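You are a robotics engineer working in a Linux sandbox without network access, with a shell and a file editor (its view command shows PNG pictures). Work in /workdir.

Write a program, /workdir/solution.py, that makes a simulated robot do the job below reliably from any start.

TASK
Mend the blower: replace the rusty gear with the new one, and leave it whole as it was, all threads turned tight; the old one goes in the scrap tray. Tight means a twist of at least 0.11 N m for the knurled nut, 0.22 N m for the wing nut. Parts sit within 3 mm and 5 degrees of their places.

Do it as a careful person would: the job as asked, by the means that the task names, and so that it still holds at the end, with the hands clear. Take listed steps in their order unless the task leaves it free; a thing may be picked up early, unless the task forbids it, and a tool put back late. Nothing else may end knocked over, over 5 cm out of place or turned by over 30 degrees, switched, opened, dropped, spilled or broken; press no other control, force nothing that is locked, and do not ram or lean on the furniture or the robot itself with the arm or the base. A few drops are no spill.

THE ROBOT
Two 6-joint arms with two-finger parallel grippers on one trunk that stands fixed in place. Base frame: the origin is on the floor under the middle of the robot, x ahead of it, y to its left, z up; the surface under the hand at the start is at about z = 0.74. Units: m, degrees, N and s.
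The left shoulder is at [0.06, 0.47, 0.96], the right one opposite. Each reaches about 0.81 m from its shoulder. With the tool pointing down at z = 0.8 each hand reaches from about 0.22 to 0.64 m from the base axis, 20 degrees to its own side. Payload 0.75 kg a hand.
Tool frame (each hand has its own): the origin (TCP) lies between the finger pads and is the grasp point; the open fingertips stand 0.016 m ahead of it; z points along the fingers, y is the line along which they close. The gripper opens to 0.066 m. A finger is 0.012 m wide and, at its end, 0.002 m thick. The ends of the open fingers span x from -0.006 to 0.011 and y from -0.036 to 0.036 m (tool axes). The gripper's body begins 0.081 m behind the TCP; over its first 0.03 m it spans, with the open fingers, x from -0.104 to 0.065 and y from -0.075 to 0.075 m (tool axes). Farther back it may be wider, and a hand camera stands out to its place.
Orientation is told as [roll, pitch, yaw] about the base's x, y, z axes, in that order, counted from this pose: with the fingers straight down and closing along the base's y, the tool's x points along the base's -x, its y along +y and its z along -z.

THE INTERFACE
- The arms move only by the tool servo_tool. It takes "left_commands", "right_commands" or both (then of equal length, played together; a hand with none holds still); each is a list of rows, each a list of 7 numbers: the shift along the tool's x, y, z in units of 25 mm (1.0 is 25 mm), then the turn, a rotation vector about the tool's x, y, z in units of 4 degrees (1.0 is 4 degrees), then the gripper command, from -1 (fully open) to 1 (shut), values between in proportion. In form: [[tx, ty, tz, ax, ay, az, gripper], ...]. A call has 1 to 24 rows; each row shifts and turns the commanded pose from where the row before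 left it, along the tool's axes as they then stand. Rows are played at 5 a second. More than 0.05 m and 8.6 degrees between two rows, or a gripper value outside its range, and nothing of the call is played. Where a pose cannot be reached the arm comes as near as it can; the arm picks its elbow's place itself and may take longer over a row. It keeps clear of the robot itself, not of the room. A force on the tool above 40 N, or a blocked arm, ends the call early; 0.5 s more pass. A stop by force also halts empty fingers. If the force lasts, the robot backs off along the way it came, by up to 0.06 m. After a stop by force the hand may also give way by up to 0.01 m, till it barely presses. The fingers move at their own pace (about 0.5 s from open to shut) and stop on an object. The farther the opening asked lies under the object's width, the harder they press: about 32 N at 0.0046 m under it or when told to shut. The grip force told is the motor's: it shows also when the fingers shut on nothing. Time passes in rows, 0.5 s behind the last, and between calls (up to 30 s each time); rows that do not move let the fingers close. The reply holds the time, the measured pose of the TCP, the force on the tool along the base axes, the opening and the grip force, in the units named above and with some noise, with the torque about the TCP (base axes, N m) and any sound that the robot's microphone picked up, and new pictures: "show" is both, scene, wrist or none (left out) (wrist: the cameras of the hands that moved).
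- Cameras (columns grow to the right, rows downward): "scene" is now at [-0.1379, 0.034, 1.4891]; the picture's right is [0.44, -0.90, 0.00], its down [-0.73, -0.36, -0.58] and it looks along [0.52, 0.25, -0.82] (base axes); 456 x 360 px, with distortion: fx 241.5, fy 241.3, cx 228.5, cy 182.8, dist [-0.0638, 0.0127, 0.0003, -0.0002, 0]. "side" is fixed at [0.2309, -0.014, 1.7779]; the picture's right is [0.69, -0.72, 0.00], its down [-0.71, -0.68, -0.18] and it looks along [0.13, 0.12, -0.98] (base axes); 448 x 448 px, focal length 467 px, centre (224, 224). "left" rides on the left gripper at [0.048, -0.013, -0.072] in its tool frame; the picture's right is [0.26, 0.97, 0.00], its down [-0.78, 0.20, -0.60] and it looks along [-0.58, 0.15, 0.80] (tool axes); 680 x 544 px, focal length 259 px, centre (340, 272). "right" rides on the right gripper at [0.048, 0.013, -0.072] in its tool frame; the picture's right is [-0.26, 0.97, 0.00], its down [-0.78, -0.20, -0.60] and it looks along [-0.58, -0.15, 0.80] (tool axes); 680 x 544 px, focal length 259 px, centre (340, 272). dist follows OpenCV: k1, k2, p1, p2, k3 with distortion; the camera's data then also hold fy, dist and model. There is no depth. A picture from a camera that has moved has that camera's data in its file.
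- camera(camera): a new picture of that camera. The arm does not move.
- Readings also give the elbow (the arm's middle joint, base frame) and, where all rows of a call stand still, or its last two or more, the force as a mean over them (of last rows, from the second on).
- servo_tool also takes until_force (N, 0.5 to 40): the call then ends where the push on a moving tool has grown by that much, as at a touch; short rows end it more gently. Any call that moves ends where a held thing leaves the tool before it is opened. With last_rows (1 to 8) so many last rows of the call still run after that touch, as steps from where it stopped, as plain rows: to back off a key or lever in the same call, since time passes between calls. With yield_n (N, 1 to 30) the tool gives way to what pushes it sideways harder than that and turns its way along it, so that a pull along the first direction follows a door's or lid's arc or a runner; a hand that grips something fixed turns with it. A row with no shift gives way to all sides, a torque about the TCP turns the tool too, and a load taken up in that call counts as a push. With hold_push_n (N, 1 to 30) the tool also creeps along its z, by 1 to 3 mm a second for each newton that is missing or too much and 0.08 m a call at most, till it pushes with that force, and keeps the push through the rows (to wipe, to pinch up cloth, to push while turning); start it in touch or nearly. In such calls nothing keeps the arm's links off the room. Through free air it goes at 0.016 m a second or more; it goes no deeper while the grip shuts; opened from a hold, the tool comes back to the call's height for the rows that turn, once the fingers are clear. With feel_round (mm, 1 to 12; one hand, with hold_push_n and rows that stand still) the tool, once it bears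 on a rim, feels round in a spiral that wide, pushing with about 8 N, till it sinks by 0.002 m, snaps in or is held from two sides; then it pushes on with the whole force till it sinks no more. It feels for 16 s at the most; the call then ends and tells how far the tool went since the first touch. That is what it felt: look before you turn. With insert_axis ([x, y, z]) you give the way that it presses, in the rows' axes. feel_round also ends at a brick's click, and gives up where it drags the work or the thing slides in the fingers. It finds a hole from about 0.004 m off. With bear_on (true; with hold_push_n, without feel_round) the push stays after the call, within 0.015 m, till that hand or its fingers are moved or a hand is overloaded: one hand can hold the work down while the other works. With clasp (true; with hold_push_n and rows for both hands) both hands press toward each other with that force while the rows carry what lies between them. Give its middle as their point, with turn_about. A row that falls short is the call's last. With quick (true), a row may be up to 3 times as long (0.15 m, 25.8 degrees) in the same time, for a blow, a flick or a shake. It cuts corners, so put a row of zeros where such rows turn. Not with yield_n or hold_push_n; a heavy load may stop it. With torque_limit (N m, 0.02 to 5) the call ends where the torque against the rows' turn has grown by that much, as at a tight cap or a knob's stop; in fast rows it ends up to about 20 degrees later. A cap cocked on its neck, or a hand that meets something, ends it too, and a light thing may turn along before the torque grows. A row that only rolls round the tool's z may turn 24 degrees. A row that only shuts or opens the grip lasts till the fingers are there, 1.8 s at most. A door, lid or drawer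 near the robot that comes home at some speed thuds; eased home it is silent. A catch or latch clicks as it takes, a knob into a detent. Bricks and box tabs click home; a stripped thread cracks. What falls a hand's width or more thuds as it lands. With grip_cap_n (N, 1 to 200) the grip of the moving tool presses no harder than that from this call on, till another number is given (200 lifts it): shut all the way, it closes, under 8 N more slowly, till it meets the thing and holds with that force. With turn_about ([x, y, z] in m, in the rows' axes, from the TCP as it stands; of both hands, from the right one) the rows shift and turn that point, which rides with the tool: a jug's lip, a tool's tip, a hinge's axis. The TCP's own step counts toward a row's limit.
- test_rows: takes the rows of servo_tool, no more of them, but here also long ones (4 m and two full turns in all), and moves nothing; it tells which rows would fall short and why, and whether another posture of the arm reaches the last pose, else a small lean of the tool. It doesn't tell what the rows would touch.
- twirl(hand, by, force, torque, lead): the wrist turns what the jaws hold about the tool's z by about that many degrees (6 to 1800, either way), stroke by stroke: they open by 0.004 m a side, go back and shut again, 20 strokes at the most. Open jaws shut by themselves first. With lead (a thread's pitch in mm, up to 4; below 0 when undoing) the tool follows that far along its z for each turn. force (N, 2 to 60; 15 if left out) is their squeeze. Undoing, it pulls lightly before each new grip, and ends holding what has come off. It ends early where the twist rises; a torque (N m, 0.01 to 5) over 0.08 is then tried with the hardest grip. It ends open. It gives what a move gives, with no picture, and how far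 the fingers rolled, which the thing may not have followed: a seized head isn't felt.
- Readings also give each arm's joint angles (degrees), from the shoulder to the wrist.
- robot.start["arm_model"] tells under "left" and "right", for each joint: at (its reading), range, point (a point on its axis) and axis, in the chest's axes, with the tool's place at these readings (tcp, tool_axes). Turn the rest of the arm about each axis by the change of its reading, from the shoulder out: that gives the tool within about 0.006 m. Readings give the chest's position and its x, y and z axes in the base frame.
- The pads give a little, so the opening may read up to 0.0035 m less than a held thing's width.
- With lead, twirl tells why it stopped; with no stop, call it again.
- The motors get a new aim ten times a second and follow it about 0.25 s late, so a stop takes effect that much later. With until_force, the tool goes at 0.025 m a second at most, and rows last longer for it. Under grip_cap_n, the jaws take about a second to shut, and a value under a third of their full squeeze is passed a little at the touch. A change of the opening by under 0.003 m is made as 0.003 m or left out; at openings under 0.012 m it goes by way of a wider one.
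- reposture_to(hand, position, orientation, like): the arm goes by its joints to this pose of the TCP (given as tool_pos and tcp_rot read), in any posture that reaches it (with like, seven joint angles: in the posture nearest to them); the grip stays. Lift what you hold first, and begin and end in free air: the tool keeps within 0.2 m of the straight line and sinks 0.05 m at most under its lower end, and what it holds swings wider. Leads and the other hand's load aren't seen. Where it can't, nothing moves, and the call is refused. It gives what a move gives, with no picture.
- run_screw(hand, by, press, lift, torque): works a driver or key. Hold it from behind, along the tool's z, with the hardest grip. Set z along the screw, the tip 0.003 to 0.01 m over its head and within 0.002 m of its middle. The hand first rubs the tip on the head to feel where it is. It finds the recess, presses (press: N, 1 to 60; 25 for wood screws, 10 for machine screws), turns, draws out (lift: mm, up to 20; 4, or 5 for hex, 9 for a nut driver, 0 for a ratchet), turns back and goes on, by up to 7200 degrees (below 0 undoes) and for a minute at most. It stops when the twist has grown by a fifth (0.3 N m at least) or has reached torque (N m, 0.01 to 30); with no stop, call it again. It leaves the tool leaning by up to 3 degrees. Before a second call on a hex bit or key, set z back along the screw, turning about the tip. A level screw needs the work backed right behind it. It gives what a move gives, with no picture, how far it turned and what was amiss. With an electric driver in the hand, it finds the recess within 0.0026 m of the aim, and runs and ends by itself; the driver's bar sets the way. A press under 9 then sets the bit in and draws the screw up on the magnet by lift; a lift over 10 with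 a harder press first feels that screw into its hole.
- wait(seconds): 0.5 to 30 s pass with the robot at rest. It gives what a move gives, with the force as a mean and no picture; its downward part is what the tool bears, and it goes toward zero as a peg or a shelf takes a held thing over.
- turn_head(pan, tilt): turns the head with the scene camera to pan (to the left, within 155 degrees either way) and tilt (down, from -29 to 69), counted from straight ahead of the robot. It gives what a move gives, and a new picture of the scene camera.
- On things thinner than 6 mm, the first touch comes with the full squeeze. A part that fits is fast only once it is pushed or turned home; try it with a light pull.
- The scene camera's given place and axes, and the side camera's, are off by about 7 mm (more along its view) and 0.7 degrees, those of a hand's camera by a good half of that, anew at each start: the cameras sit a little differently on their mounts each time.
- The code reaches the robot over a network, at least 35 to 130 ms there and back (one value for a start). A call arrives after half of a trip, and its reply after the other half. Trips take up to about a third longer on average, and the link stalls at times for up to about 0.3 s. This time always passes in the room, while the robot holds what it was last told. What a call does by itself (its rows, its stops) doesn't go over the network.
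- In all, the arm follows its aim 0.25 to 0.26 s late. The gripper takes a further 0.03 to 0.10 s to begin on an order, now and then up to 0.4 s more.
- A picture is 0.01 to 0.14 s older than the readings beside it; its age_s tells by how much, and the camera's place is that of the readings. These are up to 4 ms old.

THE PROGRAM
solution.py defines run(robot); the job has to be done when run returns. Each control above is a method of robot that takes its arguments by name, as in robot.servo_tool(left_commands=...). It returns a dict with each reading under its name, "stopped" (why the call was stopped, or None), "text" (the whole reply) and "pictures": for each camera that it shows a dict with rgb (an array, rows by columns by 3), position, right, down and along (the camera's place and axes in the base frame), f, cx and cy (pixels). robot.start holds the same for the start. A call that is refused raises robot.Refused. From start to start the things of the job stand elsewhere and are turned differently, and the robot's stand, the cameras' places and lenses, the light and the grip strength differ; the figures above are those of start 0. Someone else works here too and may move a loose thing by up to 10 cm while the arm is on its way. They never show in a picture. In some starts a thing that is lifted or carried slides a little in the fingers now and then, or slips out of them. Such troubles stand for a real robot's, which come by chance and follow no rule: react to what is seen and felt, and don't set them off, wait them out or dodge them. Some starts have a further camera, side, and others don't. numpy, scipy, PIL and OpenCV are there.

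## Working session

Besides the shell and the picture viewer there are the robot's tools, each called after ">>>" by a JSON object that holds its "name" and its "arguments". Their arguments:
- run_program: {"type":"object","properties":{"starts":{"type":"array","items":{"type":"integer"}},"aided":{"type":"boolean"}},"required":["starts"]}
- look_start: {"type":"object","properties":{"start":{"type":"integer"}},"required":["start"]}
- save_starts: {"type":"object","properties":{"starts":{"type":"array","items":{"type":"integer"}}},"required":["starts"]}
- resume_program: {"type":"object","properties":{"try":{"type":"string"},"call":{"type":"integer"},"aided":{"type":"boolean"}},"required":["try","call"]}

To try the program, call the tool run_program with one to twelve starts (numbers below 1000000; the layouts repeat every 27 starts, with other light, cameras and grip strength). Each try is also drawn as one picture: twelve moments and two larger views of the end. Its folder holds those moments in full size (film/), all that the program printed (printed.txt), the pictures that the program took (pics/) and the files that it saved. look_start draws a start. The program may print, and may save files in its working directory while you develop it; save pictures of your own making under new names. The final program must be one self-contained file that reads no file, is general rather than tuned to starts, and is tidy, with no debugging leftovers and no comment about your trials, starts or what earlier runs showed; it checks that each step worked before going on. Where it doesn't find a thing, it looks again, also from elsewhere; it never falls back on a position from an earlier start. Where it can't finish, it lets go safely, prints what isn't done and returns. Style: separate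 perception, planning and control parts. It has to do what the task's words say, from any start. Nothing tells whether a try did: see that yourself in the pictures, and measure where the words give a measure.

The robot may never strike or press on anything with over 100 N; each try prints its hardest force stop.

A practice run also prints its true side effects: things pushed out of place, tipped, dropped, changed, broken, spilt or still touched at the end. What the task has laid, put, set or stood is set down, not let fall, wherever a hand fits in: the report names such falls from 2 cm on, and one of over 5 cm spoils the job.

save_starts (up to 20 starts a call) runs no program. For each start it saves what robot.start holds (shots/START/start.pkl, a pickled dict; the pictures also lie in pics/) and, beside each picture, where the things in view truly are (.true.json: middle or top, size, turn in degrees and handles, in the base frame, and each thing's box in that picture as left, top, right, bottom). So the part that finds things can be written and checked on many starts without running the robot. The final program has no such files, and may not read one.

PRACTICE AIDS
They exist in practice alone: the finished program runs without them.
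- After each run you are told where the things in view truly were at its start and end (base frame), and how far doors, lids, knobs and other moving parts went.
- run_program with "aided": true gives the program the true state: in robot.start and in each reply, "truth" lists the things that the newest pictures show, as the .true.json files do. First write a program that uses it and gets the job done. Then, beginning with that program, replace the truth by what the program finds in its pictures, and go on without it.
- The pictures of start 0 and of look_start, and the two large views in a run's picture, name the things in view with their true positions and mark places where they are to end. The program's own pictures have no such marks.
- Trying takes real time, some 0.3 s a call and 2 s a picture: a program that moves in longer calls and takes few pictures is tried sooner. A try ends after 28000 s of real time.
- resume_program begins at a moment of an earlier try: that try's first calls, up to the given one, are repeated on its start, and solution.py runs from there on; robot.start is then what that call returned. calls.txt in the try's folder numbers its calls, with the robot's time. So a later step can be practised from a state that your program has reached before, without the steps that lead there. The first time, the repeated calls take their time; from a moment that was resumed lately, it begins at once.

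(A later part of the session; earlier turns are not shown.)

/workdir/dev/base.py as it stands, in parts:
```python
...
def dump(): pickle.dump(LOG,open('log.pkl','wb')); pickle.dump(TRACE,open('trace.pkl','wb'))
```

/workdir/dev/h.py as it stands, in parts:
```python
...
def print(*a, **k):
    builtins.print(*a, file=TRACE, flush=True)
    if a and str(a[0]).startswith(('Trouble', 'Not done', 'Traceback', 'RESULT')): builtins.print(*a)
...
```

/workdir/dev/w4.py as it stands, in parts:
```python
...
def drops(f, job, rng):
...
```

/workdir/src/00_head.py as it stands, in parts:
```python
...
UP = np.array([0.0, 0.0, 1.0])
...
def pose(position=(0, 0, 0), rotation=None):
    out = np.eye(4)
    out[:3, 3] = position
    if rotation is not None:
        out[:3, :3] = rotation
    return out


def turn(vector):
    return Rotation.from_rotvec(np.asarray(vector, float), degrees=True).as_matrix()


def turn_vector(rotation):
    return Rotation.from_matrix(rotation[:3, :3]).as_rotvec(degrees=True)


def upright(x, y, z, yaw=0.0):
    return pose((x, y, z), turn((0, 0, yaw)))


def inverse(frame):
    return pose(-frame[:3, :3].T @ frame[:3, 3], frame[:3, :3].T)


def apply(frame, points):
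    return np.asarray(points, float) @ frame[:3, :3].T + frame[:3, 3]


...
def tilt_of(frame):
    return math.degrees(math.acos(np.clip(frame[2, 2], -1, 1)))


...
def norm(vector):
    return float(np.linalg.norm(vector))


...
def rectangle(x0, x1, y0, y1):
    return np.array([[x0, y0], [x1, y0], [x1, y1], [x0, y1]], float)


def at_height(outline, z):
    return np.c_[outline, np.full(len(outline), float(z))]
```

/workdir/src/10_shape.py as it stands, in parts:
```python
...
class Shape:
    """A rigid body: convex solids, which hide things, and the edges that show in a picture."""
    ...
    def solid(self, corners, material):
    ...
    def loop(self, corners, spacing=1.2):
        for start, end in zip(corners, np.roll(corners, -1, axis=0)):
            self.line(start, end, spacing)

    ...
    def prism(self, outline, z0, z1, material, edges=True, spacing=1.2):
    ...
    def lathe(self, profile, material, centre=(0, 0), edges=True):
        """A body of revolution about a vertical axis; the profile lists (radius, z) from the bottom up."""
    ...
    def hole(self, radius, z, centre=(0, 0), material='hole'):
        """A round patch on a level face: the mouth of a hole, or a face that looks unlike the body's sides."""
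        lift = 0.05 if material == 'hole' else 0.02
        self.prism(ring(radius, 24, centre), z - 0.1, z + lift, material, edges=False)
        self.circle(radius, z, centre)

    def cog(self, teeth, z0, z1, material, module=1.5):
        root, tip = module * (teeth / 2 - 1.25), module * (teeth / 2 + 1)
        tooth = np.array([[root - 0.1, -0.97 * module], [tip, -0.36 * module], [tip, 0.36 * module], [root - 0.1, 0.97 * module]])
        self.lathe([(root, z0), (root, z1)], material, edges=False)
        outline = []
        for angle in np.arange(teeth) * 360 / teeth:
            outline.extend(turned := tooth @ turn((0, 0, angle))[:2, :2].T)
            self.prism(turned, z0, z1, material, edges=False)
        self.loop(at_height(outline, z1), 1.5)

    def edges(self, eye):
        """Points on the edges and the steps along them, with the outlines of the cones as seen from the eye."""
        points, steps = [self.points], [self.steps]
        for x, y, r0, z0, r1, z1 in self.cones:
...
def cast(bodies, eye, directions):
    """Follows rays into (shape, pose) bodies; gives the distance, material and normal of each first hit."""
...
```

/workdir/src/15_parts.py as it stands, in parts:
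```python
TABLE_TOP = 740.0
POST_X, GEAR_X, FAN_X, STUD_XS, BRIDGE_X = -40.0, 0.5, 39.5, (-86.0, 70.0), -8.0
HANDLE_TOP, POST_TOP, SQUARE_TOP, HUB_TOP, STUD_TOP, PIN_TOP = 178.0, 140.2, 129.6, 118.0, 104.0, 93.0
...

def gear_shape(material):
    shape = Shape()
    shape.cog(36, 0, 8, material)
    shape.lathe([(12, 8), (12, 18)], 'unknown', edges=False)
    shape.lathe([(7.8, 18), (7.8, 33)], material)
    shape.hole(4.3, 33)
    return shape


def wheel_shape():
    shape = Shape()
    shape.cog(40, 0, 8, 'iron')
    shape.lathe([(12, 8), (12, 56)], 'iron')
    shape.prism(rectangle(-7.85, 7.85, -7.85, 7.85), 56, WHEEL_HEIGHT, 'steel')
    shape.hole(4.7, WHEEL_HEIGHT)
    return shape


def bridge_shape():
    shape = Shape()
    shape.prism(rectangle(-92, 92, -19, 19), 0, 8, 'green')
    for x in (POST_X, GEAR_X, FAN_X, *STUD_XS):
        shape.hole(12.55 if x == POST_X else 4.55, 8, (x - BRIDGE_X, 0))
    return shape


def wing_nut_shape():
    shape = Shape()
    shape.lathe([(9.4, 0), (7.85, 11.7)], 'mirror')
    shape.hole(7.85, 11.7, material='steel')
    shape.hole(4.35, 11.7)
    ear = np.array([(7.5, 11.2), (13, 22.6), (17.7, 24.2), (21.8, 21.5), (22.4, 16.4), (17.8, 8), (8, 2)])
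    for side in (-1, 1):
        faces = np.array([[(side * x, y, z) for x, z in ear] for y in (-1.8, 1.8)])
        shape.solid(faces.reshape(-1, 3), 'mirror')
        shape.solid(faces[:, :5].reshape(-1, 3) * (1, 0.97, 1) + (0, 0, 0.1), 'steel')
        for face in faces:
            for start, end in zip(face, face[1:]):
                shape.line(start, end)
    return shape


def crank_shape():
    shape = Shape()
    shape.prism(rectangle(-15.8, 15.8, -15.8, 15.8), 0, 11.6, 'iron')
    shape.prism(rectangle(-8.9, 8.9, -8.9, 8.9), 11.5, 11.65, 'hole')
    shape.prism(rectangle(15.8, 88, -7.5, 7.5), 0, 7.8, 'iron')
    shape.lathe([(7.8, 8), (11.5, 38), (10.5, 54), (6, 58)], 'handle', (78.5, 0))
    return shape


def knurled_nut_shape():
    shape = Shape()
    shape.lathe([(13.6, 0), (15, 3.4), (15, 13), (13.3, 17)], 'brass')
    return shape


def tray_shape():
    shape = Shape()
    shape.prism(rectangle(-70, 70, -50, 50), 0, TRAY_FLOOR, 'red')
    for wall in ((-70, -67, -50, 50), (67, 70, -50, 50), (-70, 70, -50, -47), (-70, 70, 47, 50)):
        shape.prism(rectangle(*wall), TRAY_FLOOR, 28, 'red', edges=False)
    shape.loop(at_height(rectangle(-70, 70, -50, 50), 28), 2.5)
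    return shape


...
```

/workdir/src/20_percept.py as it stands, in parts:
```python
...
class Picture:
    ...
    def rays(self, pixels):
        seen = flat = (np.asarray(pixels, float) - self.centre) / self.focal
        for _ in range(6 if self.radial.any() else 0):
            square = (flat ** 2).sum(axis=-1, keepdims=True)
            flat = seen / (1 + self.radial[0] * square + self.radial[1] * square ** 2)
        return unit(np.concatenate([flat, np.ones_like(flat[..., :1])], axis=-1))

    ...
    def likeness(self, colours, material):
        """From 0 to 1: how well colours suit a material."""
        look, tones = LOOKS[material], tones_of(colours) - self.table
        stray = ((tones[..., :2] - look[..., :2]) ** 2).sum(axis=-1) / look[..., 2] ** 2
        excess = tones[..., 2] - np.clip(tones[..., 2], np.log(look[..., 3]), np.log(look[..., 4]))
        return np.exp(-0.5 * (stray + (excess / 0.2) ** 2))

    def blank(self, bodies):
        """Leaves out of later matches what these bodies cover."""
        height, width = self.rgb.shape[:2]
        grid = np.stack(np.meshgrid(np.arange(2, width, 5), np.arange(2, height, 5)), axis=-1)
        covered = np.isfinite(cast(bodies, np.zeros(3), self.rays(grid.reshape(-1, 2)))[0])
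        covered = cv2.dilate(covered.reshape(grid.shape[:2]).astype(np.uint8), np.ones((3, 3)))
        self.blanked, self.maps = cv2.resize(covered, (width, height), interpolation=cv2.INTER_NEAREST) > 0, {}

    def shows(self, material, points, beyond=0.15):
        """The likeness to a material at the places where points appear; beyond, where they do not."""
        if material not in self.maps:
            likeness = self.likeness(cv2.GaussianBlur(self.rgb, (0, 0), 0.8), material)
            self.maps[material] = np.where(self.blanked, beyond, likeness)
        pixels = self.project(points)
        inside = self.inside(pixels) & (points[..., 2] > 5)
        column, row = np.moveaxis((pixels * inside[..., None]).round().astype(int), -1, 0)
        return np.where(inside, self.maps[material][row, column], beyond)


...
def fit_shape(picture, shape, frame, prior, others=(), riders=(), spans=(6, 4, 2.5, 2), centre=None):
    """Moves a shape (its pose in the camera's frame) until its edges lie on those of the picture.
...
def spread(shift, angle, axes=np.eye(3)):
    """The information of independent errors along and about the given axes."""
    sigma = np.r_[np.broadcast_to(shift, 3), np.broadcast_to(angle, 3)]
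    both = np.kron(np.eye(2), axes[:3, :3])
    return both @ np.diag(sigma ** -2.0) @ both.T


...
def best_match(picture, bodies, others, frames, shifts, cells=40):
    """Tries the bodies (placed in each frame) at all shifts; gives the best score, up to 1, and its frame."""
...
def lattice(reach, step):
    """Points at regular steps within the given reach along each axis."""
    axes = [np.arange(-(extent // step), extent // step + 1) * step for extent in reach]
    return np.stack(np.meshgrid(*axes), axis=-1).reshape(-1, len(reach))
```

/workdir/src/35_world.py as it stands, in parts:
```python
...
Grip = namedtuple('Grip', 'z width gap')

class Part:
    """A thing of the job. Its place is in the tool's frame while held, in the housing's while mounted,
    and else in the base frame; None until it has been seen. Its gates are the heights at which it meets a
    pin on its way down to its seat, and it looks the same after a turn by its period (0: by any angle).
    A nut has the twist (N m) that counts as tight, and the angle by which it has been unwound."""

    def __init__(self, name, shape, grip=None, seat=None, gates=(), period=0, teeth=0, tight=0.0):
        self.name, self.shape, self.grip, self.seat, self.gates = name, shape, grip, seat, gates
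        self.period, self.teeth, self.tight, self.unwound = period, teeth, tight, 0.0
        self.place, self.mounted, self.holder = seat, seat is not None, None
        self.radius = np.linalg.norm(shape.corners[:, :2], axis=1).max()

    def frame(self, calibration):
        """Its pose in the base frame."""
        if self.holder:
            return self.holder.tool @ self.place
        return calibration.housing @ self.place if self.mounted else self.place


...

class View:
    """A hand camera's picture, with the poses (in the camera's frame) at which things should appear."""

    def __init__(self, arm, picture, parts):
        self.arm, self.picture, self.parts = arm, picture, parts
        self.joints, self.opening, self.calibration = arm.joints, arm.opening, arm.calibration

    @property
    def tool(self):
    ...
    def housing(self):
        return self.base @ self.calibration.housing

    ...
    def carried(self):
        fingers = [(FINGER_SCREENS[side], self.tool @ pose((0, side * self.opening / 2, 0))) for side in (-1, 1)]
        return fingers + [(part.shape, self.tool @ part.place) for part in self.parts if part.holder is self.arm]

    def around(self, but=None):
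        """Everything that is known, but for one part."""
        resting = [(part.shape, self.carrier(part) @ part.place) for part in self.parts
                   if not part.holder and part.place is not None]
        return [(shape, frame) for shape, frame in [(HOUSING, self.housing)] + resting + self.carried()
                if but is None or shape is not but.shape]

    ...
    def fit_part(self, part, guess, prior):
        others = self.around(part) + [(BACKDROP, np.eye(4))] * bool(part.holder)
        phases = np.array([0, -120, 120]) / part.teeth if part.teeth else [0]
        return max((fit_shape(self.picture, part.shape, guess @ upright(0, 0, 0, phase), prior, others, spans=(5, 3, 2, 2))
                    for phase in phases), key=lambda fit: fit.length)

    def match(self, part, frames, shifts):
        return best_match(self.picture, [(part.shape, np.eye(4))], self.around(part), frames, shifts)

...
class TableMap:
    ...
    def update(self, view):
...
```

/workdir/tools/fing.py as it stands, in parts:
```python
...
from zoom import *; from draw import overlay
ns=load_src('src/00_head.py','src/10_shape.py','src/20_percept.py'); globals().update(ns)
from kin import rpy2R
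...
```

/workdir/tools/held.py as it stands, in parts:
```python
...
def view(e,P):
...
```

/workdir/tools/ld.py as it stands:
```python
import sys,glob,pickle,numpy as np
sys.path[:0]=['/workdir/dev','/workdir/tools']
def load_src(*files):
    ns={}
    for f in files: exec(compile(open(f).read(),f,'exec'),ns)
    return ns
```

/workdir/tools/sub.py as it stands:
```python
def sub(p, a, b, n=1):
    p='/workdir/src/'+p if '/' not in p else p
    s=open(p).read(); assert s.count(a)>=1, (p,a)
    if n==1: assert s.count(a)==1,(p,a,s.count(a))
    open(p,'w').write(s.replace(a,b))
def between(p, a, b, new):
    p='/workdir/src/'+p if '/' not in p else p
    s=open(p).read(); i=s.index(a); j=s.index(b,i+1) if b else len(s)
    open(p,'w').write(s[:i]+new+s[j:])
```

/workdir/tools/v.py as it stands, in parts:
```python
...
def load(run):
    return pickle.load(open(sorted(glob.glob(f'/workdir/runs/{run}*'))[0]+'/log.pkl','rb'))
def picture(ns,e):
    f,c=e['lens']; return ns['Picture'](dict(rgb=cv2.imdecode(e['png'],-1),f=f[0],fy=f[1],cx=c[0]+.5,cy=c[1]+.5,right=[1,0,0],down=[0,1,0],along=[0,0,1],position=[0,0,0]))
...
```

```bash
cd /workdir; for x in 11:outer 12:bridge 13:inner 6:crank 8:outer 8:knurled; do d=runs/054_start${x%:*}; f=$d/printed.txt; n=$(grep -n "${x#*:}.*slipped" $f | head -1 | cut -d: -f1); echo "== $x"; sed -n "$((n-7)),$((n-4))p;$((n+1)),$((n+6))p" $f | cut -c1-160; done; python tools/v.py 054_start12 118 119 121 123 raw cols=4 sc=380
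```

```text
== 11:outer
    lift True tool [ 69.5   0.4 130.6] sw 169 lean 0.5 op 2.7 push -10.6 Tz -0.10
   #59 outer wing nut (held) sup 0.48 len 99 col 0.48 d [ 0.2  0.7 -0.3] [-0.8  0.   0.7] at [ 71.7   0.5 109.6] yaw -13.6 tilt 0.9
 park None [call 445 t 550]
   [446] stopped in row 4 (left hand): the held thing left the tool; the commanded pose is now the measured one []
 find_fallen outer wing nut [call 449 t 554]
   #60 housing doubt 0.1 sup 0.85 len 1258 [-1.3 -0.4 -0.1] [-0.   0.1  0.1] cpu 0.1
   #60 outer wing nut sup 0.81 len 410 col 0.80 d [-0.2  0.   0.8] [-0.  -1.4 -2.7] at [ 69.8   0.1 101.8] yaw -16.9 tilt 1.4
 unscrew outer wing nut [call 452 t 557]
   #61 housing doubt 0.1 sup 0.95 len 712 [ 0.2 -0.3 -0.2] [0.  0.  0.2] cpu 0.1
   #61 outer wing nut sup 0.81 len 429 col 0.77 d [ 0.1 -0.3 -0.4] [ 0.1  0.1 -0.5] at [ 69.8  -0.2 101.4] yaw -17.4 tilt 1.4
== 12:bridge
    grip 37.6 sq 33.4
   #121 gear bridge (held) sup 0.99 len 1074 col 0.75 d [-0.1  0.   0. ] [-0.2  0.  -0. ] at [-353.2   76.6    4.8] yaw 60.3 tilt 1.5
 put_on gear bridge 0.0 [call 787 t 966]
   [789] stopped in row 13 (left hand): the held thing left the tool; the commanded pose is now the measured one []
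 find_fallen gear bridge [call 791 t 974]
   #122 housing doubt 0.1 sup 0.66 len 1097 [0.3 0.  0.1] [ 0.  -0.  -0.1] cpu 0.1
   #122 housing doubt 3 sup 0.66 len 1094 [0.3 0.  0.1] [ 0.  -0.  -0.1] cpu 0.1
   #122 housing doubt 15 sup 0.66 len 1094 [0.3 0.  0.1] [ 0.  -0.  -0.1] cpu 4.8
   #122 housing doubt 50 sup 0.66 len 1093 [0.3 0.  0.1] [ 0.  -0.  -0.1] cpu 4.1
   #122 gear bridge REJECTED sup 0.10 len 58 col 0.45 d [ 0. -0. -2.] [ -0.   -0.1 -25.3] at [-8. -0. 84.] yaw -25.8 tilt 0.1
== 13:inner
   #38 inner wing nut (held) sup 0.85 len 395 col 0.64 d [-0.4 -0.1 -0.1] [-0.1 -0.2 -0.8] at [-85.7  -0.  110.4] yaw 71.6 tilt 0.5
 park None [call 275 t 348]
   #39 inner wing nut (held) sup 0.83 len 401 col 0.56 d [-0.2 -0.1 -0.3] [-0.4  0.2 -0.1] at [-85.2  -0.2 164.7] yaw 71.4 tilt 1.0
   [278] stopped in row 9 (left hand): the held thing left the tool; the commanded pose is now the measured one ['heard: thud']
 find_fallen inner wing nut [call 280 t 355]
 find inner wing nut [call 280 t 355]
   #40 inner wing nut REJECTED sup 0.35 len 130 col 0.46 d [ 24.5 -15.2  -3.1] [-0.   0.   2.2] at [-193.7  -28.1   -3. ] yaw 39.2 tilt 0.0
   #41 search inner wing nut True 0.70 [479.34 234.95] cpu 1.7
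   #42 inner wing nut sup 0.90 len 231 col 0.72 d [ 1.   0.5 -2.3] [-0.   0.   1.1] at [-189.7  -23.8   -2.2] yaw -140.3 tilt 0.1
Done: take off the inner wing nut.
== 6:crank
    grip 31.6 sq 33.0
   #212 crank (held) sup 0.83 len 732 col 0.83 d [ 0.2  0.1 -0.4] [-1.6 -2.   0. ] at [-233.  -228.9   14.3] yaw -32.4 tilt 2.9
 put_on crank 1.040390031027755 [call 1379 t 1607]
   [1380] stopped in row 5 (left hand): the held thing left the tool; the commanded pose is now the measured one []
 find_fallen crank [call 1383 t 1614]
 find crank [call 1383 t 1614]
   #213 crank sup 0.78 len 579 col 0.83 d [-1.6 -0.3 -0.7] [ 0.2 -0.2  1.1] at [-232.5 -228.2   -0.7] yaw -31.6 tilt 0.3
   #214 housing doubt 0.1 sup 0.89 len 726 [ 0.1 -0.   0.1] [-0.  -0.  -0.1] cpu 0.0
   #214 crank wheel sup 0.56 len 197 col 0.72 d [-0.  -0.   0.3] [-0.3 -0.7 -9.1] at [-40.4   0.   61.9] yaw -8.1 tilt 0.6
 find crank [call 1391 t 1624]
== 8:outer
    lift True tool [ 69.9  -0.2 130.8] sw 169 lean 1.0 op 16.6 push -5.1 Tz -0.01
   #58 outer wing nut (held) sup 0.86 len 348 col 0.71 d [-0.5 -0.1  0. ] [-0.2 -0.4 -0.4] at [ 69.   -0.8 109.7] yaw 27.3 tilt 0.1
 park None [call 416 t 527]
   [417] stopped in row 4 (left hand): the held thing left the tool; the commanded pose is now the measured one []
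 find_fallen outer wing nut [call 419 t 531]
   #59 housing doubt 0.1 sup 0.92 len 1220 [-0.6 -0.1  0.3] [-0.1  0.1 -0.1] cpu 0.1
   #59 outer wing nut sup 0.83 len 469 col 0.81 d [ 0.1 -0.   0.3] [-0.4 -0.4 -0.6] at [ 70.1   0.  101.3] yaw 26.8 tilt 0.6
 unscrew outer wing nut [call 422 t 534]
   #60 housing doubt 0.1 sup 0.95 len 799 [ 0.5 -0.2  0.2] [ 0.  -0.  -0.1] cpu 0.0
   #60 outer wing nut sup 0.81 len 378 col 0.76 d [ 0.  -0.1 -0.2] [0.  0.  0.2] at [ 70.1  -0.  101.1] yaw 27.0 tilt 0.6
== 8:knurled
    grip 29.0 sq 28.1
   #181 knurled nut (held) sup 0.89 len 209 col 0.81 d [ 0.4 -0.1  0.1] [0.1 0.3 0. ] at [-144.6 -115.8   11.3] yaw 172.1 tilt 0.7
 start_nut knurled nut [call 1208 t 1454]
   [1209] stopped in row 6 (left hand): the held thing left the tool; the commanded pose is now the measured one []
 find_fallen knurled nut [call 1212 t 1460]
 find knurled nut [call 1212 t 1460]
   #182 knurled nut sup 0.79 len 156 col 0.81 d [16.9  4.8 -0.1] [-0. -0. -0.] at [-162.5 -117.2    0.2] yaw 172.2 tilt 0.0
 find knurled nut [call 1215 t 1463]
   #183 knurled nut sup 0.84 len 172 col 0.83 d [ 0.3 -0.2 -2. ] [-0. -0.  0.] at [-162.8 -117.    -1.8] yaw 172.2 tilt 0.0
 grasp knurled nut [call 1218 t 1465]
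```

View /workdir/out/a.png

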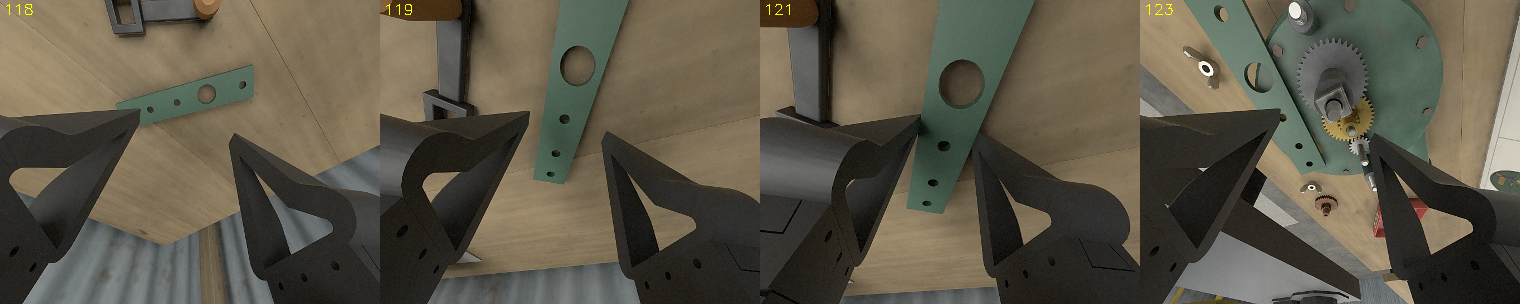

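```bash
cd /workdir; cp -r src old/src_w9; PYTHONPATH=tools python - <<'E'
from sub import *
# shapes
sub('10_shape.py',"def cog(self, teeth, z0, z1, material, module=1.5):","def cog(self, teeth, z0, z1, material, underside, module=1.5):")
sub('10_shape.py',"""        self.loop(at_height(outline, z1), 1.5)
""","""        self.loop(at_height(outline, z1), 1.5)
        if underside:
            self.loop(at_height(outline, z0), 1.5)
            self.hole(4.3, z0 + 0.05)
""")
sub('15_parts.py',"def gear_shape(material):\n    shape = Shape()\n    shape.cog(36, 0, 8, material)\n    shape.lathe([(12, 8), (12, 18)], 'unknown', edges=False)",
"def gear_shape(material, tipped):\n    shape = Shape()\n    shape.cog(36, 0, 8, material, tipped)\n    shape.lathe([(12, 8), (12, 18)], 'unknown', edges=False)")
sub('15_parts.py',"def wheel_shape():\n    shape = Shape()\n    shape.cog(40, 0, 8, 'iron')","def wheel_shape(tipped):\n    shape = Shape()\n    shape.cog(40, 0, 8, 'iron', tipped)")
sub('15_parts.py',"def bridge_shape():","def bridge_shape(tipped):")
sub('15_parts.py',"""        shape.hole(12.55 if x == POST_X else 4.55, 8, (x - BRIDGE_X, 0))
""","""        for z in (8, 0.05)[:1 + tipped]:
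            shape.hole(12.55 if x == POST_X else 4.55, z, (x - BRIDGE_X, 0))
""")
sub('15_parts.py',"""def wing_nut_shape():
    shape = Shape()
    shape.lathe([(9.4, 0), (7.85, 11.7)], 'mirror')""","""def wing_nut_shape(tipped):
    shape, sides = Shape(), 'steel' if tipped else 'mirror'
    shape.lathe([(9.4, 0), (7.85, 11.7)], sides)""")
sub('15_parts.py',"shape.solid(faces.reshape(-1, 3), 'mirror')","shape.solid(faces.reshape(-1, 3), sides)")
sub('15_parts.py',"def crank_shape():","def crank_shape(tipped):")
sub('15_parts.py',"""    shape.prism(rectangle(-8.9, 8.9, -8.9, 8.9), 11.5, 11.65, 'hole')
""","""    for z in (11.5, -0.05)[:1 + tipped]:
        shape.prism(rectangle(-8.9, 8.9, -8.9, 8.9), z, z + 0.15, 'hole')
""")
sub('15_parts.py',"""def knurled_nut_shape():
    shape = Shape()
    shape.lathe([(13.6, 0), (15, 3.4), (15, 13), (13.3, 17)], 'brass')
""","""def knurled_nut_shape(tipped):
    shape = Shape()
    shape.lathe([(13.6, 0), (15, 3.4), (15, 13), (13.3, 17)], 'brass')
    if tipped:
        shape.hole(4.3, 0.05)
""")
sub('15_parts.py',"def tray_shape():","def tray_shape(_):")
between('20_percept.py',"    def blank(self","    def shows(",'''    def blank(self, bodies, least=0.0):
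        """Leaves out of later matches what these bodies cover, where it has at least this likeness to them."""
        height, width = self.rgb.shape[:2]
        grid = np.stack(np.meshgrid(np.arange(2, width, 5), np.arange(2, height, 5)), axis=-1)
        distance, material, _ = cast(bodies, np.zeros(3), self.rays(grid.reshape(-1, 2)))
        self.blanked, self.maps = np.zeros((height, width), bool), {}
        for kind in np.unique(material[np.isfinite(distance)]):
            covered = cv2.dilate((material == kind).reshape(grid.shape[:2]).astype(np.uint8), np.ones((3, 3)))
            covered = cv2.resize(covered, (width, height), interpolation=cv2.INTER_NEAREST) > 0
            self.blanked[covered] |= self.likeness(self.rgb[covered], kind) >= least

''')
between('35_world.py',"class Part:","class View:",'''# A place at which a fallen part can be pinched: a point in it, the line along which the jaws close, and the opening.
Hold = namedtuple('Hold', 'point line width')


class Part:
    """A thing of the job. Its place is in the tool's frame while held, in the housing's while mounted,
    and else in the base frame; None until it has been seen. Its gates are the heights at which it meets a
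    pin on its way down to its seat, and it looks the same after a turn by its period (0: by any angle).
    A nut has the twist (N m) that counts as tight, and the angle by which it has been unwound.
    A part is tipped while it may lie in another way than upright; its rests are the turns that lead to such ways."""

    def __init__(self, name, shape, grip=None, seat=None, gates=(), period=0, teeth=0, tight=0.0, rests=(), holds=()):
        self.name, self.shapes, self.grip, self.seat, self.gates = name, [shape(False), shape(True)], grip, seat, gates
        self.period, self.teeth, self.tight, self.rests, self.holds = period, teeth, tight, [(0, 0, 0), *rests], holds
        self.place, self.mounted, self.holder, self.tipped = seat, seat is not None, None, False
        self.unwound, self.width = 0.0, 0.0
        self.radius = np.linalg.norm(self.shape.corners[:, :2], axis=1).max()
        self.middle = (self.shape.corners.min(axis=0) + self.shape.corners.max(axis=0)) / 2

    @property
    def shape(self):
        return self.shapes[self.tipped]

    def frame(self, calibration):
        """Its pose in the base frame."""
        if self.holder:
            return self.holder.tool @ self.place
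        return calibration.housing @ self.place if self.mounted else self.place

    def resting(self, rotation):
        """Its pose, so turned, on level ground with its middle over the origin."""
        return pose((*-(rotation @ self.middle)[:2], -(self.shape.corners @ rotation[2]).min()), rotation)


def job_parts():
    along_x, along_y, along_z = np.eye(3)
    gear = dict(grip=Grip(38, 15, 30), seat=upright(GEAR_X, 0, 52), gates=[PIN_TOP], teeth=36,
                rests=[(100, 0, 0), (127, 0, 0), (180, 0, 0)],
                holds=[Hold((0, 0, 27), along_y, 15), Hold((0, 0, 4), along_y, 56.5), Hold((20, 0, 4), along_z, 8)])
    parts = {
        'knurl': Part('knurled nut', knurled_nut_shape, Grip(19, 28.7, 42), upright(POST_X, 0, 131), [POST_TOP],
                      tight=0.11, rests=[(90, 0, 0), (180, 0, 0)],
                      holds=[Hold((0, 0, 8.5), along_y, 29), Hold((8, 0, 8.5), along_z, 17)]),
        'crank': Part('crank', crank_shape, Grip(18, 31.4, 42), upright(POST_X, 0, HUB_TOP, -90), [POST_TOP, SQUARE_TOP],
                      360, rests=[(87, 0, 0), (-87, 0, 0), (0, 206, 0)],
                      holds=[Hold((0, 0, 7), along_y, 31.4), Hold((78.5, 0, 42), along_x, 22), Hold((78.5, 0, 42), along_y, 22),
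                             Hold((35, 0, 4), along_y, 15), Hold((35, 0, 4), along_z, 7.8)]),
        'bridge': Part('gear bridge', bridge_shape, Grip(17.3, 37.4, 54), upright(BRIDGE_X, 0, 86),
                       [POST_TOP, SQUARE_TOP, HUB_TOP, STUD_TOP, PIN_TOP], 360,
                       rests=[(90, 0, 0), (0, 16, 0), (0, -16, 0)],
                       holds=[Hold((x, 0, 4), line, width) for x in (0, -20, 20, -45, 45)
                              for line, width in ((along_y, 37.4), (along_z, 8))]),
        'wheel': Part('crank wheel', wheel_shape, Grip(62, 23.4, 40), upright(POST_X, 0, 62), [POST_TOP], 90, 40,
                      rests=[(108, 0, 0), (180, 0, 0)],
                      holds=[Hold((0, 0, 50), along_y, 23.4), Hold((0, 0, 32), along_y, 23.4), Hold((22, 0, 4), along_z, 8)]),
        'rusty': Part('rusty gear', partial(gear_shape, 'rust'), **gear),
        'new': Part('new gear', partial(gear_shape, 'brass'), **gear),
        'tray': Part('scrap tray', tray_shape, period=180),
    }
    for key, x in zip(('inner', 'outer'), STUD_XS):
        parts[key] = Part(f'{key} wing nut', wing_nut_shape, Grip(19.5, 16.7, 30), upright(x, 0, 94), [STUD_TOP], 180,
                          tight=0.22, rests=[(100, 0, 0), (114, 0, 0)],
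                          holds=[Hold((0, 0, 8), along_y, 16.7), Hold((0, 0, 18.5), along_x, 44), Hold((0, 0, 6), along_z, 11.7)])
    parts['new'].place, parts['new'].mounted = None, False
    return parts


''')
E
cat > tools/rec.py <<'E'
import sys,time; sys.path.insert(0,'/workdir/tools')
from held import *
import held
def ground(housing, points):
    return TABLE_TOP + 50.0 * (np.linalg.norm(points[..., :2] - housing[:2, 3], axis=-1) < 101)
def lying(part, point, step):
    return [upright(*point, yaw) @ part.resting(turn(rest)) for rest in part.rests
            for yaw in (range(0, 360, step) if rest[0] % 180 or rest[1] else range(0, part.period, step) if part.period > 90 else [0])]
def recognise(v, part, point, reach, K=8, verbose=False):
    base = v.base; others = v.around(part)
    v.picture.blank(others, 0.25)
    shifts = np.vstack([lattice((reach, reach, 0), max(reach / 7, 2)) + UP * z for z in (0, 10)]) @ base[:3, :3].T
    M = [best_match(v.picture, [(part.shape, np.eye(4))], v.carried(), [base @ f], shifts, 28) for f in lying(part, point, 8 if part.period == 360 else 15)]
    M.sort(key=lambda m: -m[0]); picks = []
    for s, f in M:
        if all(unlike(part, f, g) > 20 for _, g in picks): picks.append((s, f))
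        if len(picks) == K: break
    fits = []
    for s, f in picks:
        f = best_match(v.picture, [(part.shape, np.eye(4))], v.carried(), [f], lattice((3, 3, 3), 1))[1]
        fit = fit_shape(v.picture, part.shape, f, spread(5, 12), others, spans=(9, 7, 5, 4, 3))
        fit = v.fit_part(part, fit.pose, spread(4, 8))
        col = v.match(part, [fit.pose], np.zeros((1, 3)))[0]
        fits.append((fit, col, s))
    v.picture.blank([])
    return fits
def unlike(part, f, g):
    if part.period <= 90: return np.degrees(np.arccos(np.clip(f[:3, 2] @ g[:3, 2], -1, 1)))
    return norm(turn_vector(f[:3, :3].T @ g[:3, :3]))
if __name__=='__main__':
    D=pickle.load(open('out/drops.pkl','rb')); P=job_parts(); rng=np.random.default_rng(0); R={}
    a,b=map(int,sys.argv[1:3])
    for n in list(range(len(D)))[a::b]:
        d=D[n]; part=P[d['name']]; c=np.array(d['truth'][0][0])*1000; part.tipped=True
        for j in (-2,-1):
            e=d['views'][j]; v=view(e,P); H=inverse(e['base'])@e['housing']
            pt=c+np.r_[rng.uniform(-6,6,2),0]; pt[2]=TABLE_TOP+50*(c[2]>TABLE_TOP+52)
            t=time.time(); fits=recognise(v,part,pt,18 if part.period<360 else 28)
            R[n,j]=fits
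        part.tipped=False
    pickle.dump({k:[(tuple(f),c,s) for f,c,s in v] for k,v in R.items()},open(f'out/rec{a}.pkl','wb'))
E
time (python tools/rec.py 0 2 & python tools/rec.py 1 2; wait)
```

```text
real	2m25.019s
user	4m35.509s
sys	0m3.683s
```

```bash
cd /workdir; cat > tools/rec2.py <<'E'
import sys; sys.path.insert(0,'/workdir/tools')
from held import *
D=pickle.load(open('out/drops.pkl','rb')); P=job_parts(); R={}
for a in (0,1): R.update(pickle.load(open(f'out/rec{a}.pkl','rb')))
def err(d,e,part,f):
    b=inverse(e['base'])@f; c,yaw,tilt,_=d['truth'][0]; t=tilt_of(b)
    dt=t-tilt
    if d['name']=='bridge': dt=min(dt,180-t-tilt,key=abs)
    return norm(apply(b,part.middle)-np.array(c)*1000),dt
key=lambda x:x[0][3]**0.5*x[0][2]*x[1]
bad=0
for k in P:
  for n,d in enumerate(D):
    if d['name']!=k: continue
    s='%2d %-6s t%3d'%(n,k,d['truth'][0][2]); anybad=False
    for j in (-2,-1):
        e=d['views'][j]; F=R[n,j]; E=[err(d,e,P[k],f[0][0]) for f in F]; i=max(range(len(F)),key=lambda i:key(F[i]))
        good=[x[0]<7 and abs(x[1])<8 for x in E]; f,c,_=F[i]
        s+=' | %s s%.2f l%3d c%.2f e%4.1f %4.0f'%('ok ' if good[i] else 'ALT' if any(good) else 'BAD',f[2],f[3],c,*E[i]); bad+=not good[i]; anybad|=not good[i]
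    if anybad or 'all' in sys.argv: print(s)
print(bad,len(R))
E
python tools/rec2.py all
```

```text
21 knurl  t 10 | BAD s0.62 l 86 c0.47 e 9.1   -3 | BAD s0.70 l135 c0.55 e 7.1   -4
28 knurl  t  0 | BAD s0.49 l 98 c0.74 e 7.0    1 | ALT s0.66 l153 c0.78 e 6.3  178
45 knurl  t  0 | ok  s0.87 l181 c0.73 e 5.0    2 | ok  s0.84 l158 c0.74 e 3.5    1
57 knurl  t180 | ok  s0.79 l168 c0.75 e 2.1   -5 | BAD s0.88 l161 c0.77 e 5.7   -9
64 knurl  t 90 | ALT s0.26 l 54 c0.42 e 9.2   88 | ok  s0.39 l 48 c0.48 e 4.0   -2
72 knurl  t180 | ok  s0.72 l168 c0.80 e 4.3   -5 | ok  s0.64 l156 c0.82 e 4.0   -6
80 knurl  t180 | BAD s0.73 l166 c0.42 e11.7   -2 | BAD s0.68 l147 c0.37 e11.9   -3
 6 crank  t 87 | BAD s0.51 l267 c0.74 e 9.9   -4 | BAD s0.71 l545 c0.77 e10.0    3
13 crank  t  0 | BAD s0.74 l373 c0.76 e21.5    1 | BAD s0.68 l494 c0.83 e21.3    1
20 crank  t 87 | ok  s0.68 l404 c0.77 e 6.6   -3 | ok  s0.86 l564 c0.81 e 6.5   -0
31 crank  t 87 | BAD s0.54 l315 c0.65 e 8.9   -1 | BAD s0.84 l596 c0.82 e 9.1    0
38 crank  t  0 | BAD s0.83 l440 c0.80 e12.9    0 | BAD s0.87 l534 c0.82 e13.0    1
71 crank  t 87 | ok  s0.44 l245 c0.66 e 3.6   -4 | ok  s0.68 l404 c0.73 e 3.6    1
79 crank  t 87 | BAD s0.68 l318 c0.68 e12.1   -1 | BAD s0.64 l339 c0.66 e15.9  -12
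 2 bridge t 11 | BAD s0.94 l909 c0.64 e 9.5    1 | BAD s0.91 l852 c0.63 e 9.9    0
 9 bridge t180 | BAD s0.99 l1171 c0.86 e18.3   -1 | BAD s0.93 l956 c0.80 e18.0   -1
16 bridge t  0 | ok  s0.96 l645 c0.82 e 6.1    0 | ok  s0.95 l916 c0.81 e 6.2    2
24 bridge t 90 | ok  s0.98 l753 c0.68 e 3.7    0 | ok  s0.90 l616 c0.72 e 4.5    0
34 bridge t147 | BAD s0.98 l794 c0.64 e10.3    0 | BAD s0.97 l797 c0.66 e11.2    0
41 bridge t  0 | ok  s1.00 l1255 c0.83 e 2.6    0 | ok  s0.99 l865 c0.75 e 1.8    0
48 bridge t180 | BAD s0.97 l860 c0.83 e10.6   -6 | BAD s0.93 l642 c0.80 e 9.1   -2
54 bridge t 21 | ok  s0.88 l788 c0.87 e 2.3   -0 | ok  s0.98 l811 c0.83 e 2.6    1
60 bridge t 10 | ok  s0.74 l565 c0.67 e 4.2   -0 | ok  s0.85 l749 c0.74 e 3.7   -1
67 bridge t  0 | ok  s0.97 l887 c0.81 e 3.7    1 | ok  s0.86 l928 c0.83 e 4.1    1
75 bridge t 15 | BAD s0.91 l862 c0.67 e 9.7   -0 | BAD s0.87 l875 c0.65 e 9.6    0
 3 wheel  t  8 | BAD s0.44 l194 c0.75 e 8.2   -4 | BAD s0.42 l188 c0.77 e 7.8   -4
10 wheel  t 13 | BAD s0.22 l108 c0.70 e14.1   -8 | BAD s0.27 l162 c0.72 e13.1  -12
17 wheel  t110 | ok  s0.78 l351 c0.75 e 5.7    0 | ok  s0.87 l405 c0.84 e 6.0    0
25 wheel  t110 | ok  s0.71 l253 c0.76 e 4.3    0 | ok  s0.84 l317 c0.79 e 5.3    0
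35 wheel  t 11 | BAD s0.43 l227 c0.77 e 9.5   -4 | ok  s0.33 l150 c0.71 e 6.0   -7
42 wheel  t  0 | ok  s0.75 l359 c0.81 e 4.8    0 | ok  s0.71 l373 c0.84 e 3.4    0
49 wheel  t103 | BAD s0.42 l194 c0.77 e10.4    2 | BAD s0.61 l295 c0.80 e 9.0    0
55 wheel  t 86 | BAD s0.20 l104 c0.38 e25.9  -83 | BAD s0.23 l108 c0.43 e 4.8   11
61 wheel  t126 | BAD s0.34 l118 c0.61 e 7.6  -14 | BAD s0.26 l163 c0.55 e13.9  -14
68 wheel  t  0 | ok  s0.59 l242 c0.80 e 4.6    0 | ok  s0.54 l266 c0.83 e 4.0    0
76 wheel  t103 | BAD s0.54 l221 c0.35 e10.5   -0 | BAD s0.76 l297 c0.50 e10.9   -0
 4 rusty  t 11 | BAD s0.52 l155 c0.48 e 8.9   -2 | BAD s0.56 l137 c0.49 e10.5   -0
11 rusty  t  0 | BAD s0.47 l157 c0.38 e18.9    1 | BAD s0.62 l290 c0.41 e18.4    1
18 rusty  t 20 | BAD s0.44 l143 c0.52 e22.6  141 | BAD s0.36 l125 c0.52 e 7.4  -17
26 rusty  t127 | ALT s0.47 l124 c0.38 e16.0   -3 | ok  s0.63 l150 c0.46 e 6.7   -1
36 rusty  t  0 | BAD s0.61 l182 c0.68 e11.6    0 | BAD s0.58 l136 c0.68 e13.4    0
43 rusty  t126 | BAD s0.59 l137 c0.43 e10.0   -1 | ok  s0.59 l171 c0.41 e 5.7   -0
50 rusty  t112 | BAD s0.41 l106 c0.57 e12.2   -1 | BAD s0.54 l143 c0.61 e 9.1   -0
56 rusty  t127 | ok  s0.73 l190 c0.38 e 3.3   -0 | ok  s0.66 l223 c0.36 e 3.3   -1
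62 rusty  t126 | BAD s0.48 l158 c0.24 e13.0   -0 | ALT s0.65 l183 c0.40 e 8.4    0
69 rusty  t 10 | BAD s0.42 l104 c0.49 e 7.6   -1 | ok  s0.61 l220 c0.49 e 6.1   -0
77 rusty  t127 | BAD s0.64 l194 c0.30 e10.1   -0 | BAD s0.47 l142 c0.30 e13.8   -3
 5 new    t127 | BAD s0.64 l205 c0.87 e 9.5    0 | BAD s0.65 l190 c0.69 e 9.7   -1
12 new    t  4 | BAD s0.40 l122 c0.70 e19.8   -0 | BAD s0.34 l147 c0.70 e17.5   -0
19 new    t  0 | ok  s0.70 l176 c0.60 e 6.6    0 | ok  s0.75 l199 c0.61 e 6.3    0
27 new    t 99 | ok  s0.43 l 96 c0.54 e 3.4    1 | ok  s0.68 l166 c0.70 e 4.8    0
30 new    t  0 | BAD s0.78 l185 c0.76 e 8.6    0 | BAD s0.67 l171 c0.78 e 9.5    0
37 new    t 27 | BAD s0.33 l 80 c0.53 e14.3   91 | BAD s0.32 l 74 c0.61 e16.7  -22
44 new    t  0 | ok  s0.58 l206 c0.78 e 2.9    1 | ok  s0.62 l240 c0.82 e 2.5    0
51 new    t126 | BAD s0.74 l168 c0.66 e10.5    0 | BAD s0.67 l175 c0.78 e 9.3   -1
63 new    t180 | ok  s0.51 l138 c0.81 e 6.8   -3 | BAD s0.47 l141 c0.81 e 9.6   -3
70 new    t  0 | ok  s0.62 l 46 c0.52 e 4.8    1 | ok  s0.64 l 51 c0.56 e 3.6    2
78 new    t126 | BAD s0.71 l153 c0.74 e10.7    0 | BAD s0.70 l161 c0.75 e10.5   -0
 0 inner  t 97 | BAD s0.62 l123 c0.62 e12.0    1 | BAD s0.61 l116 c0.64 e10.6    2
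 7 inner  t 16 | BAD s0.59 l118 c0.67 e20.2   -6 | BAD s0.62 l149 c0.57 e17.3   -9
14 inner  t114 | ALT s0.68 l108 c0.53 e 7.4   -0 | ok  s0.86 l127 c0.48 e 5.8    1
22 inner  t101 | ok  s0.61 l113 c0.72 e 4.8   -2 | ALT s0.81 l181 c0.79 e 8.5    1
29 inner  t101 | ok  s0.55 l108 c0.74 e 4.7    1 | ALT s0.69 l154 c0.66 e 7.1   -1
32 inner  t101 | BAD s0.85 l188 c0.69 e11.1    1 | BAD s0.70 l128 c0.69 e11.6    2
39 inner  t  0 | ok  s0.64 l173 c0.48 e 5.6    1 | ok  s0.75 l197 c0.58 e 4.6    2
46 inner  t101 | BAD s0.69 l152 c0.66 e10.6   -2 | BAD s0.81 l171 c0.71 e 8.9    3
52 inner  t114 | ok  s0.53 l 73 c0.45 e 2.6    0 | ok  s0.73 l 93 c0.44 e 3.1    3
58 inner  t114 | ok  s0.70 l172 c0.74 e 5.4    2 | ok  s0.62 l142 c0.65 e 3.0    1
65 inner  t101 | BAD s0.16 l 18 c0.34 e14.3   14 | ALT s0.56 l 46 c0.55 e11.6   15
73 inner  t  0 | BAD s0.66 l152 c0.54 e 9.9    2 | BAD s0.65 l166 c0.46 e 9.9    1
 1 outer  t  0 | BAD s0.62 l134 c0.46 e 9.1    1 | BAD s0.77 l177 c0.58 e10.6    2
 8 outer  t 96 | BAD s0.77 l187 c0.75 e21.5    5 | BAD s0.76 l191 c0.72 e20.3    4
15 outer  t101 | BAD s0.70 l176 c0.75 e 7.4    1 | ALT s0.84 l193 c0.77 e 8.5    5
23 outer  t114 | ok  s0.74 l150 c0.71 e 3.4    2 | ok  s0.61 l106 c0.63 e 5.2   -0
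33 outer  t 17 | BAD s0.77 l162 c0.58 e13.7  -12 | BAD s0.71 l142 c0.49 e14.0  -11
40 outer  t114 | ok  s0.58 l161 c0.63 e 4.2    5 | ok  s0.62 l152 c0.62 e 2.4   -4
47 outer  t  0 | BAD s0.85 l162 c0.50 e12.0    2 | BAD s0.74 l163 c0.40 e10.1    0
53 outer  t  0 | ok  s0.76 l214 c0.57 e 1.8    4 | ok  s0.70 l192 c0.41 e 3.7    1
59 outer  t 87 | BAD s0.55 l 68 c0.61 e 6.5   16 | BAD s0.61 l100 c0.59 e 4.7   18
66 outer  t101 | BAD s0.41 l 29 c0.49 e12.9   14 | ALT s0.74 l 82 c0.53 e 9.8   -1
74 outer  t114 | ALT s0.72 l139 c0.73 e10.2    1 | BAD s0.63 l135 c0.61 e10.3    0
102 162
```

```bash
cd /workdir; python - <<'E'
import sys; sys.path.insert(0,'tools')
from held import *
D=pickle.load(open('out/drops.pkl','rb'))
for d in D:
    e=d['views'][2]; H=inverse(e['base'])@e['housing']; t=[t for v in d['views'] for t in v['truth'] if t['name']=='blower housing'][-1]
    Ht=upright(*np.array(t['centre'][:2])*1000,740,t['yaw'])@pose((-20,0,0))
    if 'fixed' not in d:
        c,*r=d['truth'][0]; d['truth']=[(apply(H@inverse(Ht),np.array(c)*1000)/1000,*r)]; d['fixed']=1
pickle.dump(D,open('out/drops.pkl','wb'))
E
time (python tools/rec.py 0 2 & python tools/rec.py 1 2; wait); python tools/rec2.py
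```

```text
57 knurl  t180 | ok  s0.81 l177 c0.77 e 4.8   -5 | BAD s0.86 l163 c0.77 e 4.8   -9
64 knurl  t 90 | ALT s0.26 l 55 c0.42 e 3.4   89 | ok  s0.39 l 48 c0.48 e 0.7   -2
31 crank  t 87 | BAD s0.54 l315 c0.65 e 7.0   -1 | BAD s0.83 l593 c0.82 e 7.5    0
79 crank  t 87 | ok  s0.74 l326 c0.70 e 1.5   -1 | BAD s0.64 l338 c0.65 e 4.8  -12
10 wheel  t 13 | BAD s0.22 l104 c0.66 e11.4  -11 | BAD s0.27 l161 c0.72 e10.3  -12
35 wheel  t 11 | ok  s0.44 l218 c0.77 e 4.5   -6 | BAD s0.31 l121 c0.70 e 9.3   -8
55 wheel  t 86 | BAD s0.23 l107 c0.39 e23.6  -81 | BAD s0.22 l 97 c0.33 e12.4   24
61 wheel  t126 | BAD s0.28 l 96 c0.64 e22.5  -14 | BAD s0.24 l161 c0.55 e25.0  -15
76 wheel  t103 | BAD s0.20 l 80 c0.43 e26.2    9 | ok  s0.71 l286 c0.51 e 0.9   -0
18 rusty  t 20 | BAD s0.44 l144 c0.52 e23.5  141 | BAD s0.37 l130 c0.52 e 5.6  -17
26 rusty  t127 | BAD s0.46 l121 c0.38 e15.2   -4 | ok  s0.69 l164 c0.45 e 3.1   -1
43 rusty  t126 | BAD s0.60 l141 c0.43 e 8.7   -1 | ok  s0.59 l171 c0.41 e 5.1   -0
50 rusty  t112 | BAD s0.19 l 51 c0.56 e10.1  -17 | ok  s0.53 l141 c0.61 e 2.5   -0
56 rusty  t127 | ok  s0.74 l191 c0.38 e 1.4   -0 | BAD s0.49 l172 c0.36 e11.0   -2
62 rusty  t126 | BAD s0.47 l157 c0.24 e11.9   -0 | BAD s0.61 l170 c0.40 e 9.0   -0
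37 new    t 27 | BAD s0.30 l 75 c0.55 e11.2   91 | BAD s0.33 l 69 c0.62 e14.5  -23
63 new    t180 | ok  s0.50 l134 c0.81 e 3.6   -3 | BAD s0.43 l132 c0.81 e 7.8   -2
70 new    t  0 | ok  s0.67 l 50 c0.53 e 3.3    1 | BAD s0.39 l 48 c0.48 e15.8  171
 7 inner  t 16 | ok  s0.59 l118 c0.67 e 5.0   -6 | BAD s0.63 l150 c0.58 e 6.1   -9
22 inner  t101 | ok  s0.59 l109 c0.72 e 5.5   -2 | ALT s0.76 l182 c0.77 e 4.8   15
65 inner  t101 | BAD s0.29 l 27 c0.37 e10.7   -3 | ALT s0.57 l 43 c0.55 e13.5   16
33 outer  t 17 | BAD s0.74 l174 c0.58 e 5.0  -13 | BAD s0.72 l136 c0.53 e 6.4  -10
40 outer  t114 | ALT s0.60 l170 c0.63 e 9.3   -4 | ok  s0.60 l149 c0.61 e 1.2   -3
59 outer  t 87 | BAD s0.54 l 67 c0.61 e 5.2   16 | BAD s0.59 l117 c0.58 e 4.2   10
66 outer  t101 | BAD s0.36 l 25 c0.50 e13.5   13 | BAD s0.74 l 82 c0.53 e10.6   -1
36 162
real	2m23.627s
user	4m33.706s
sys	0m3.350s
```

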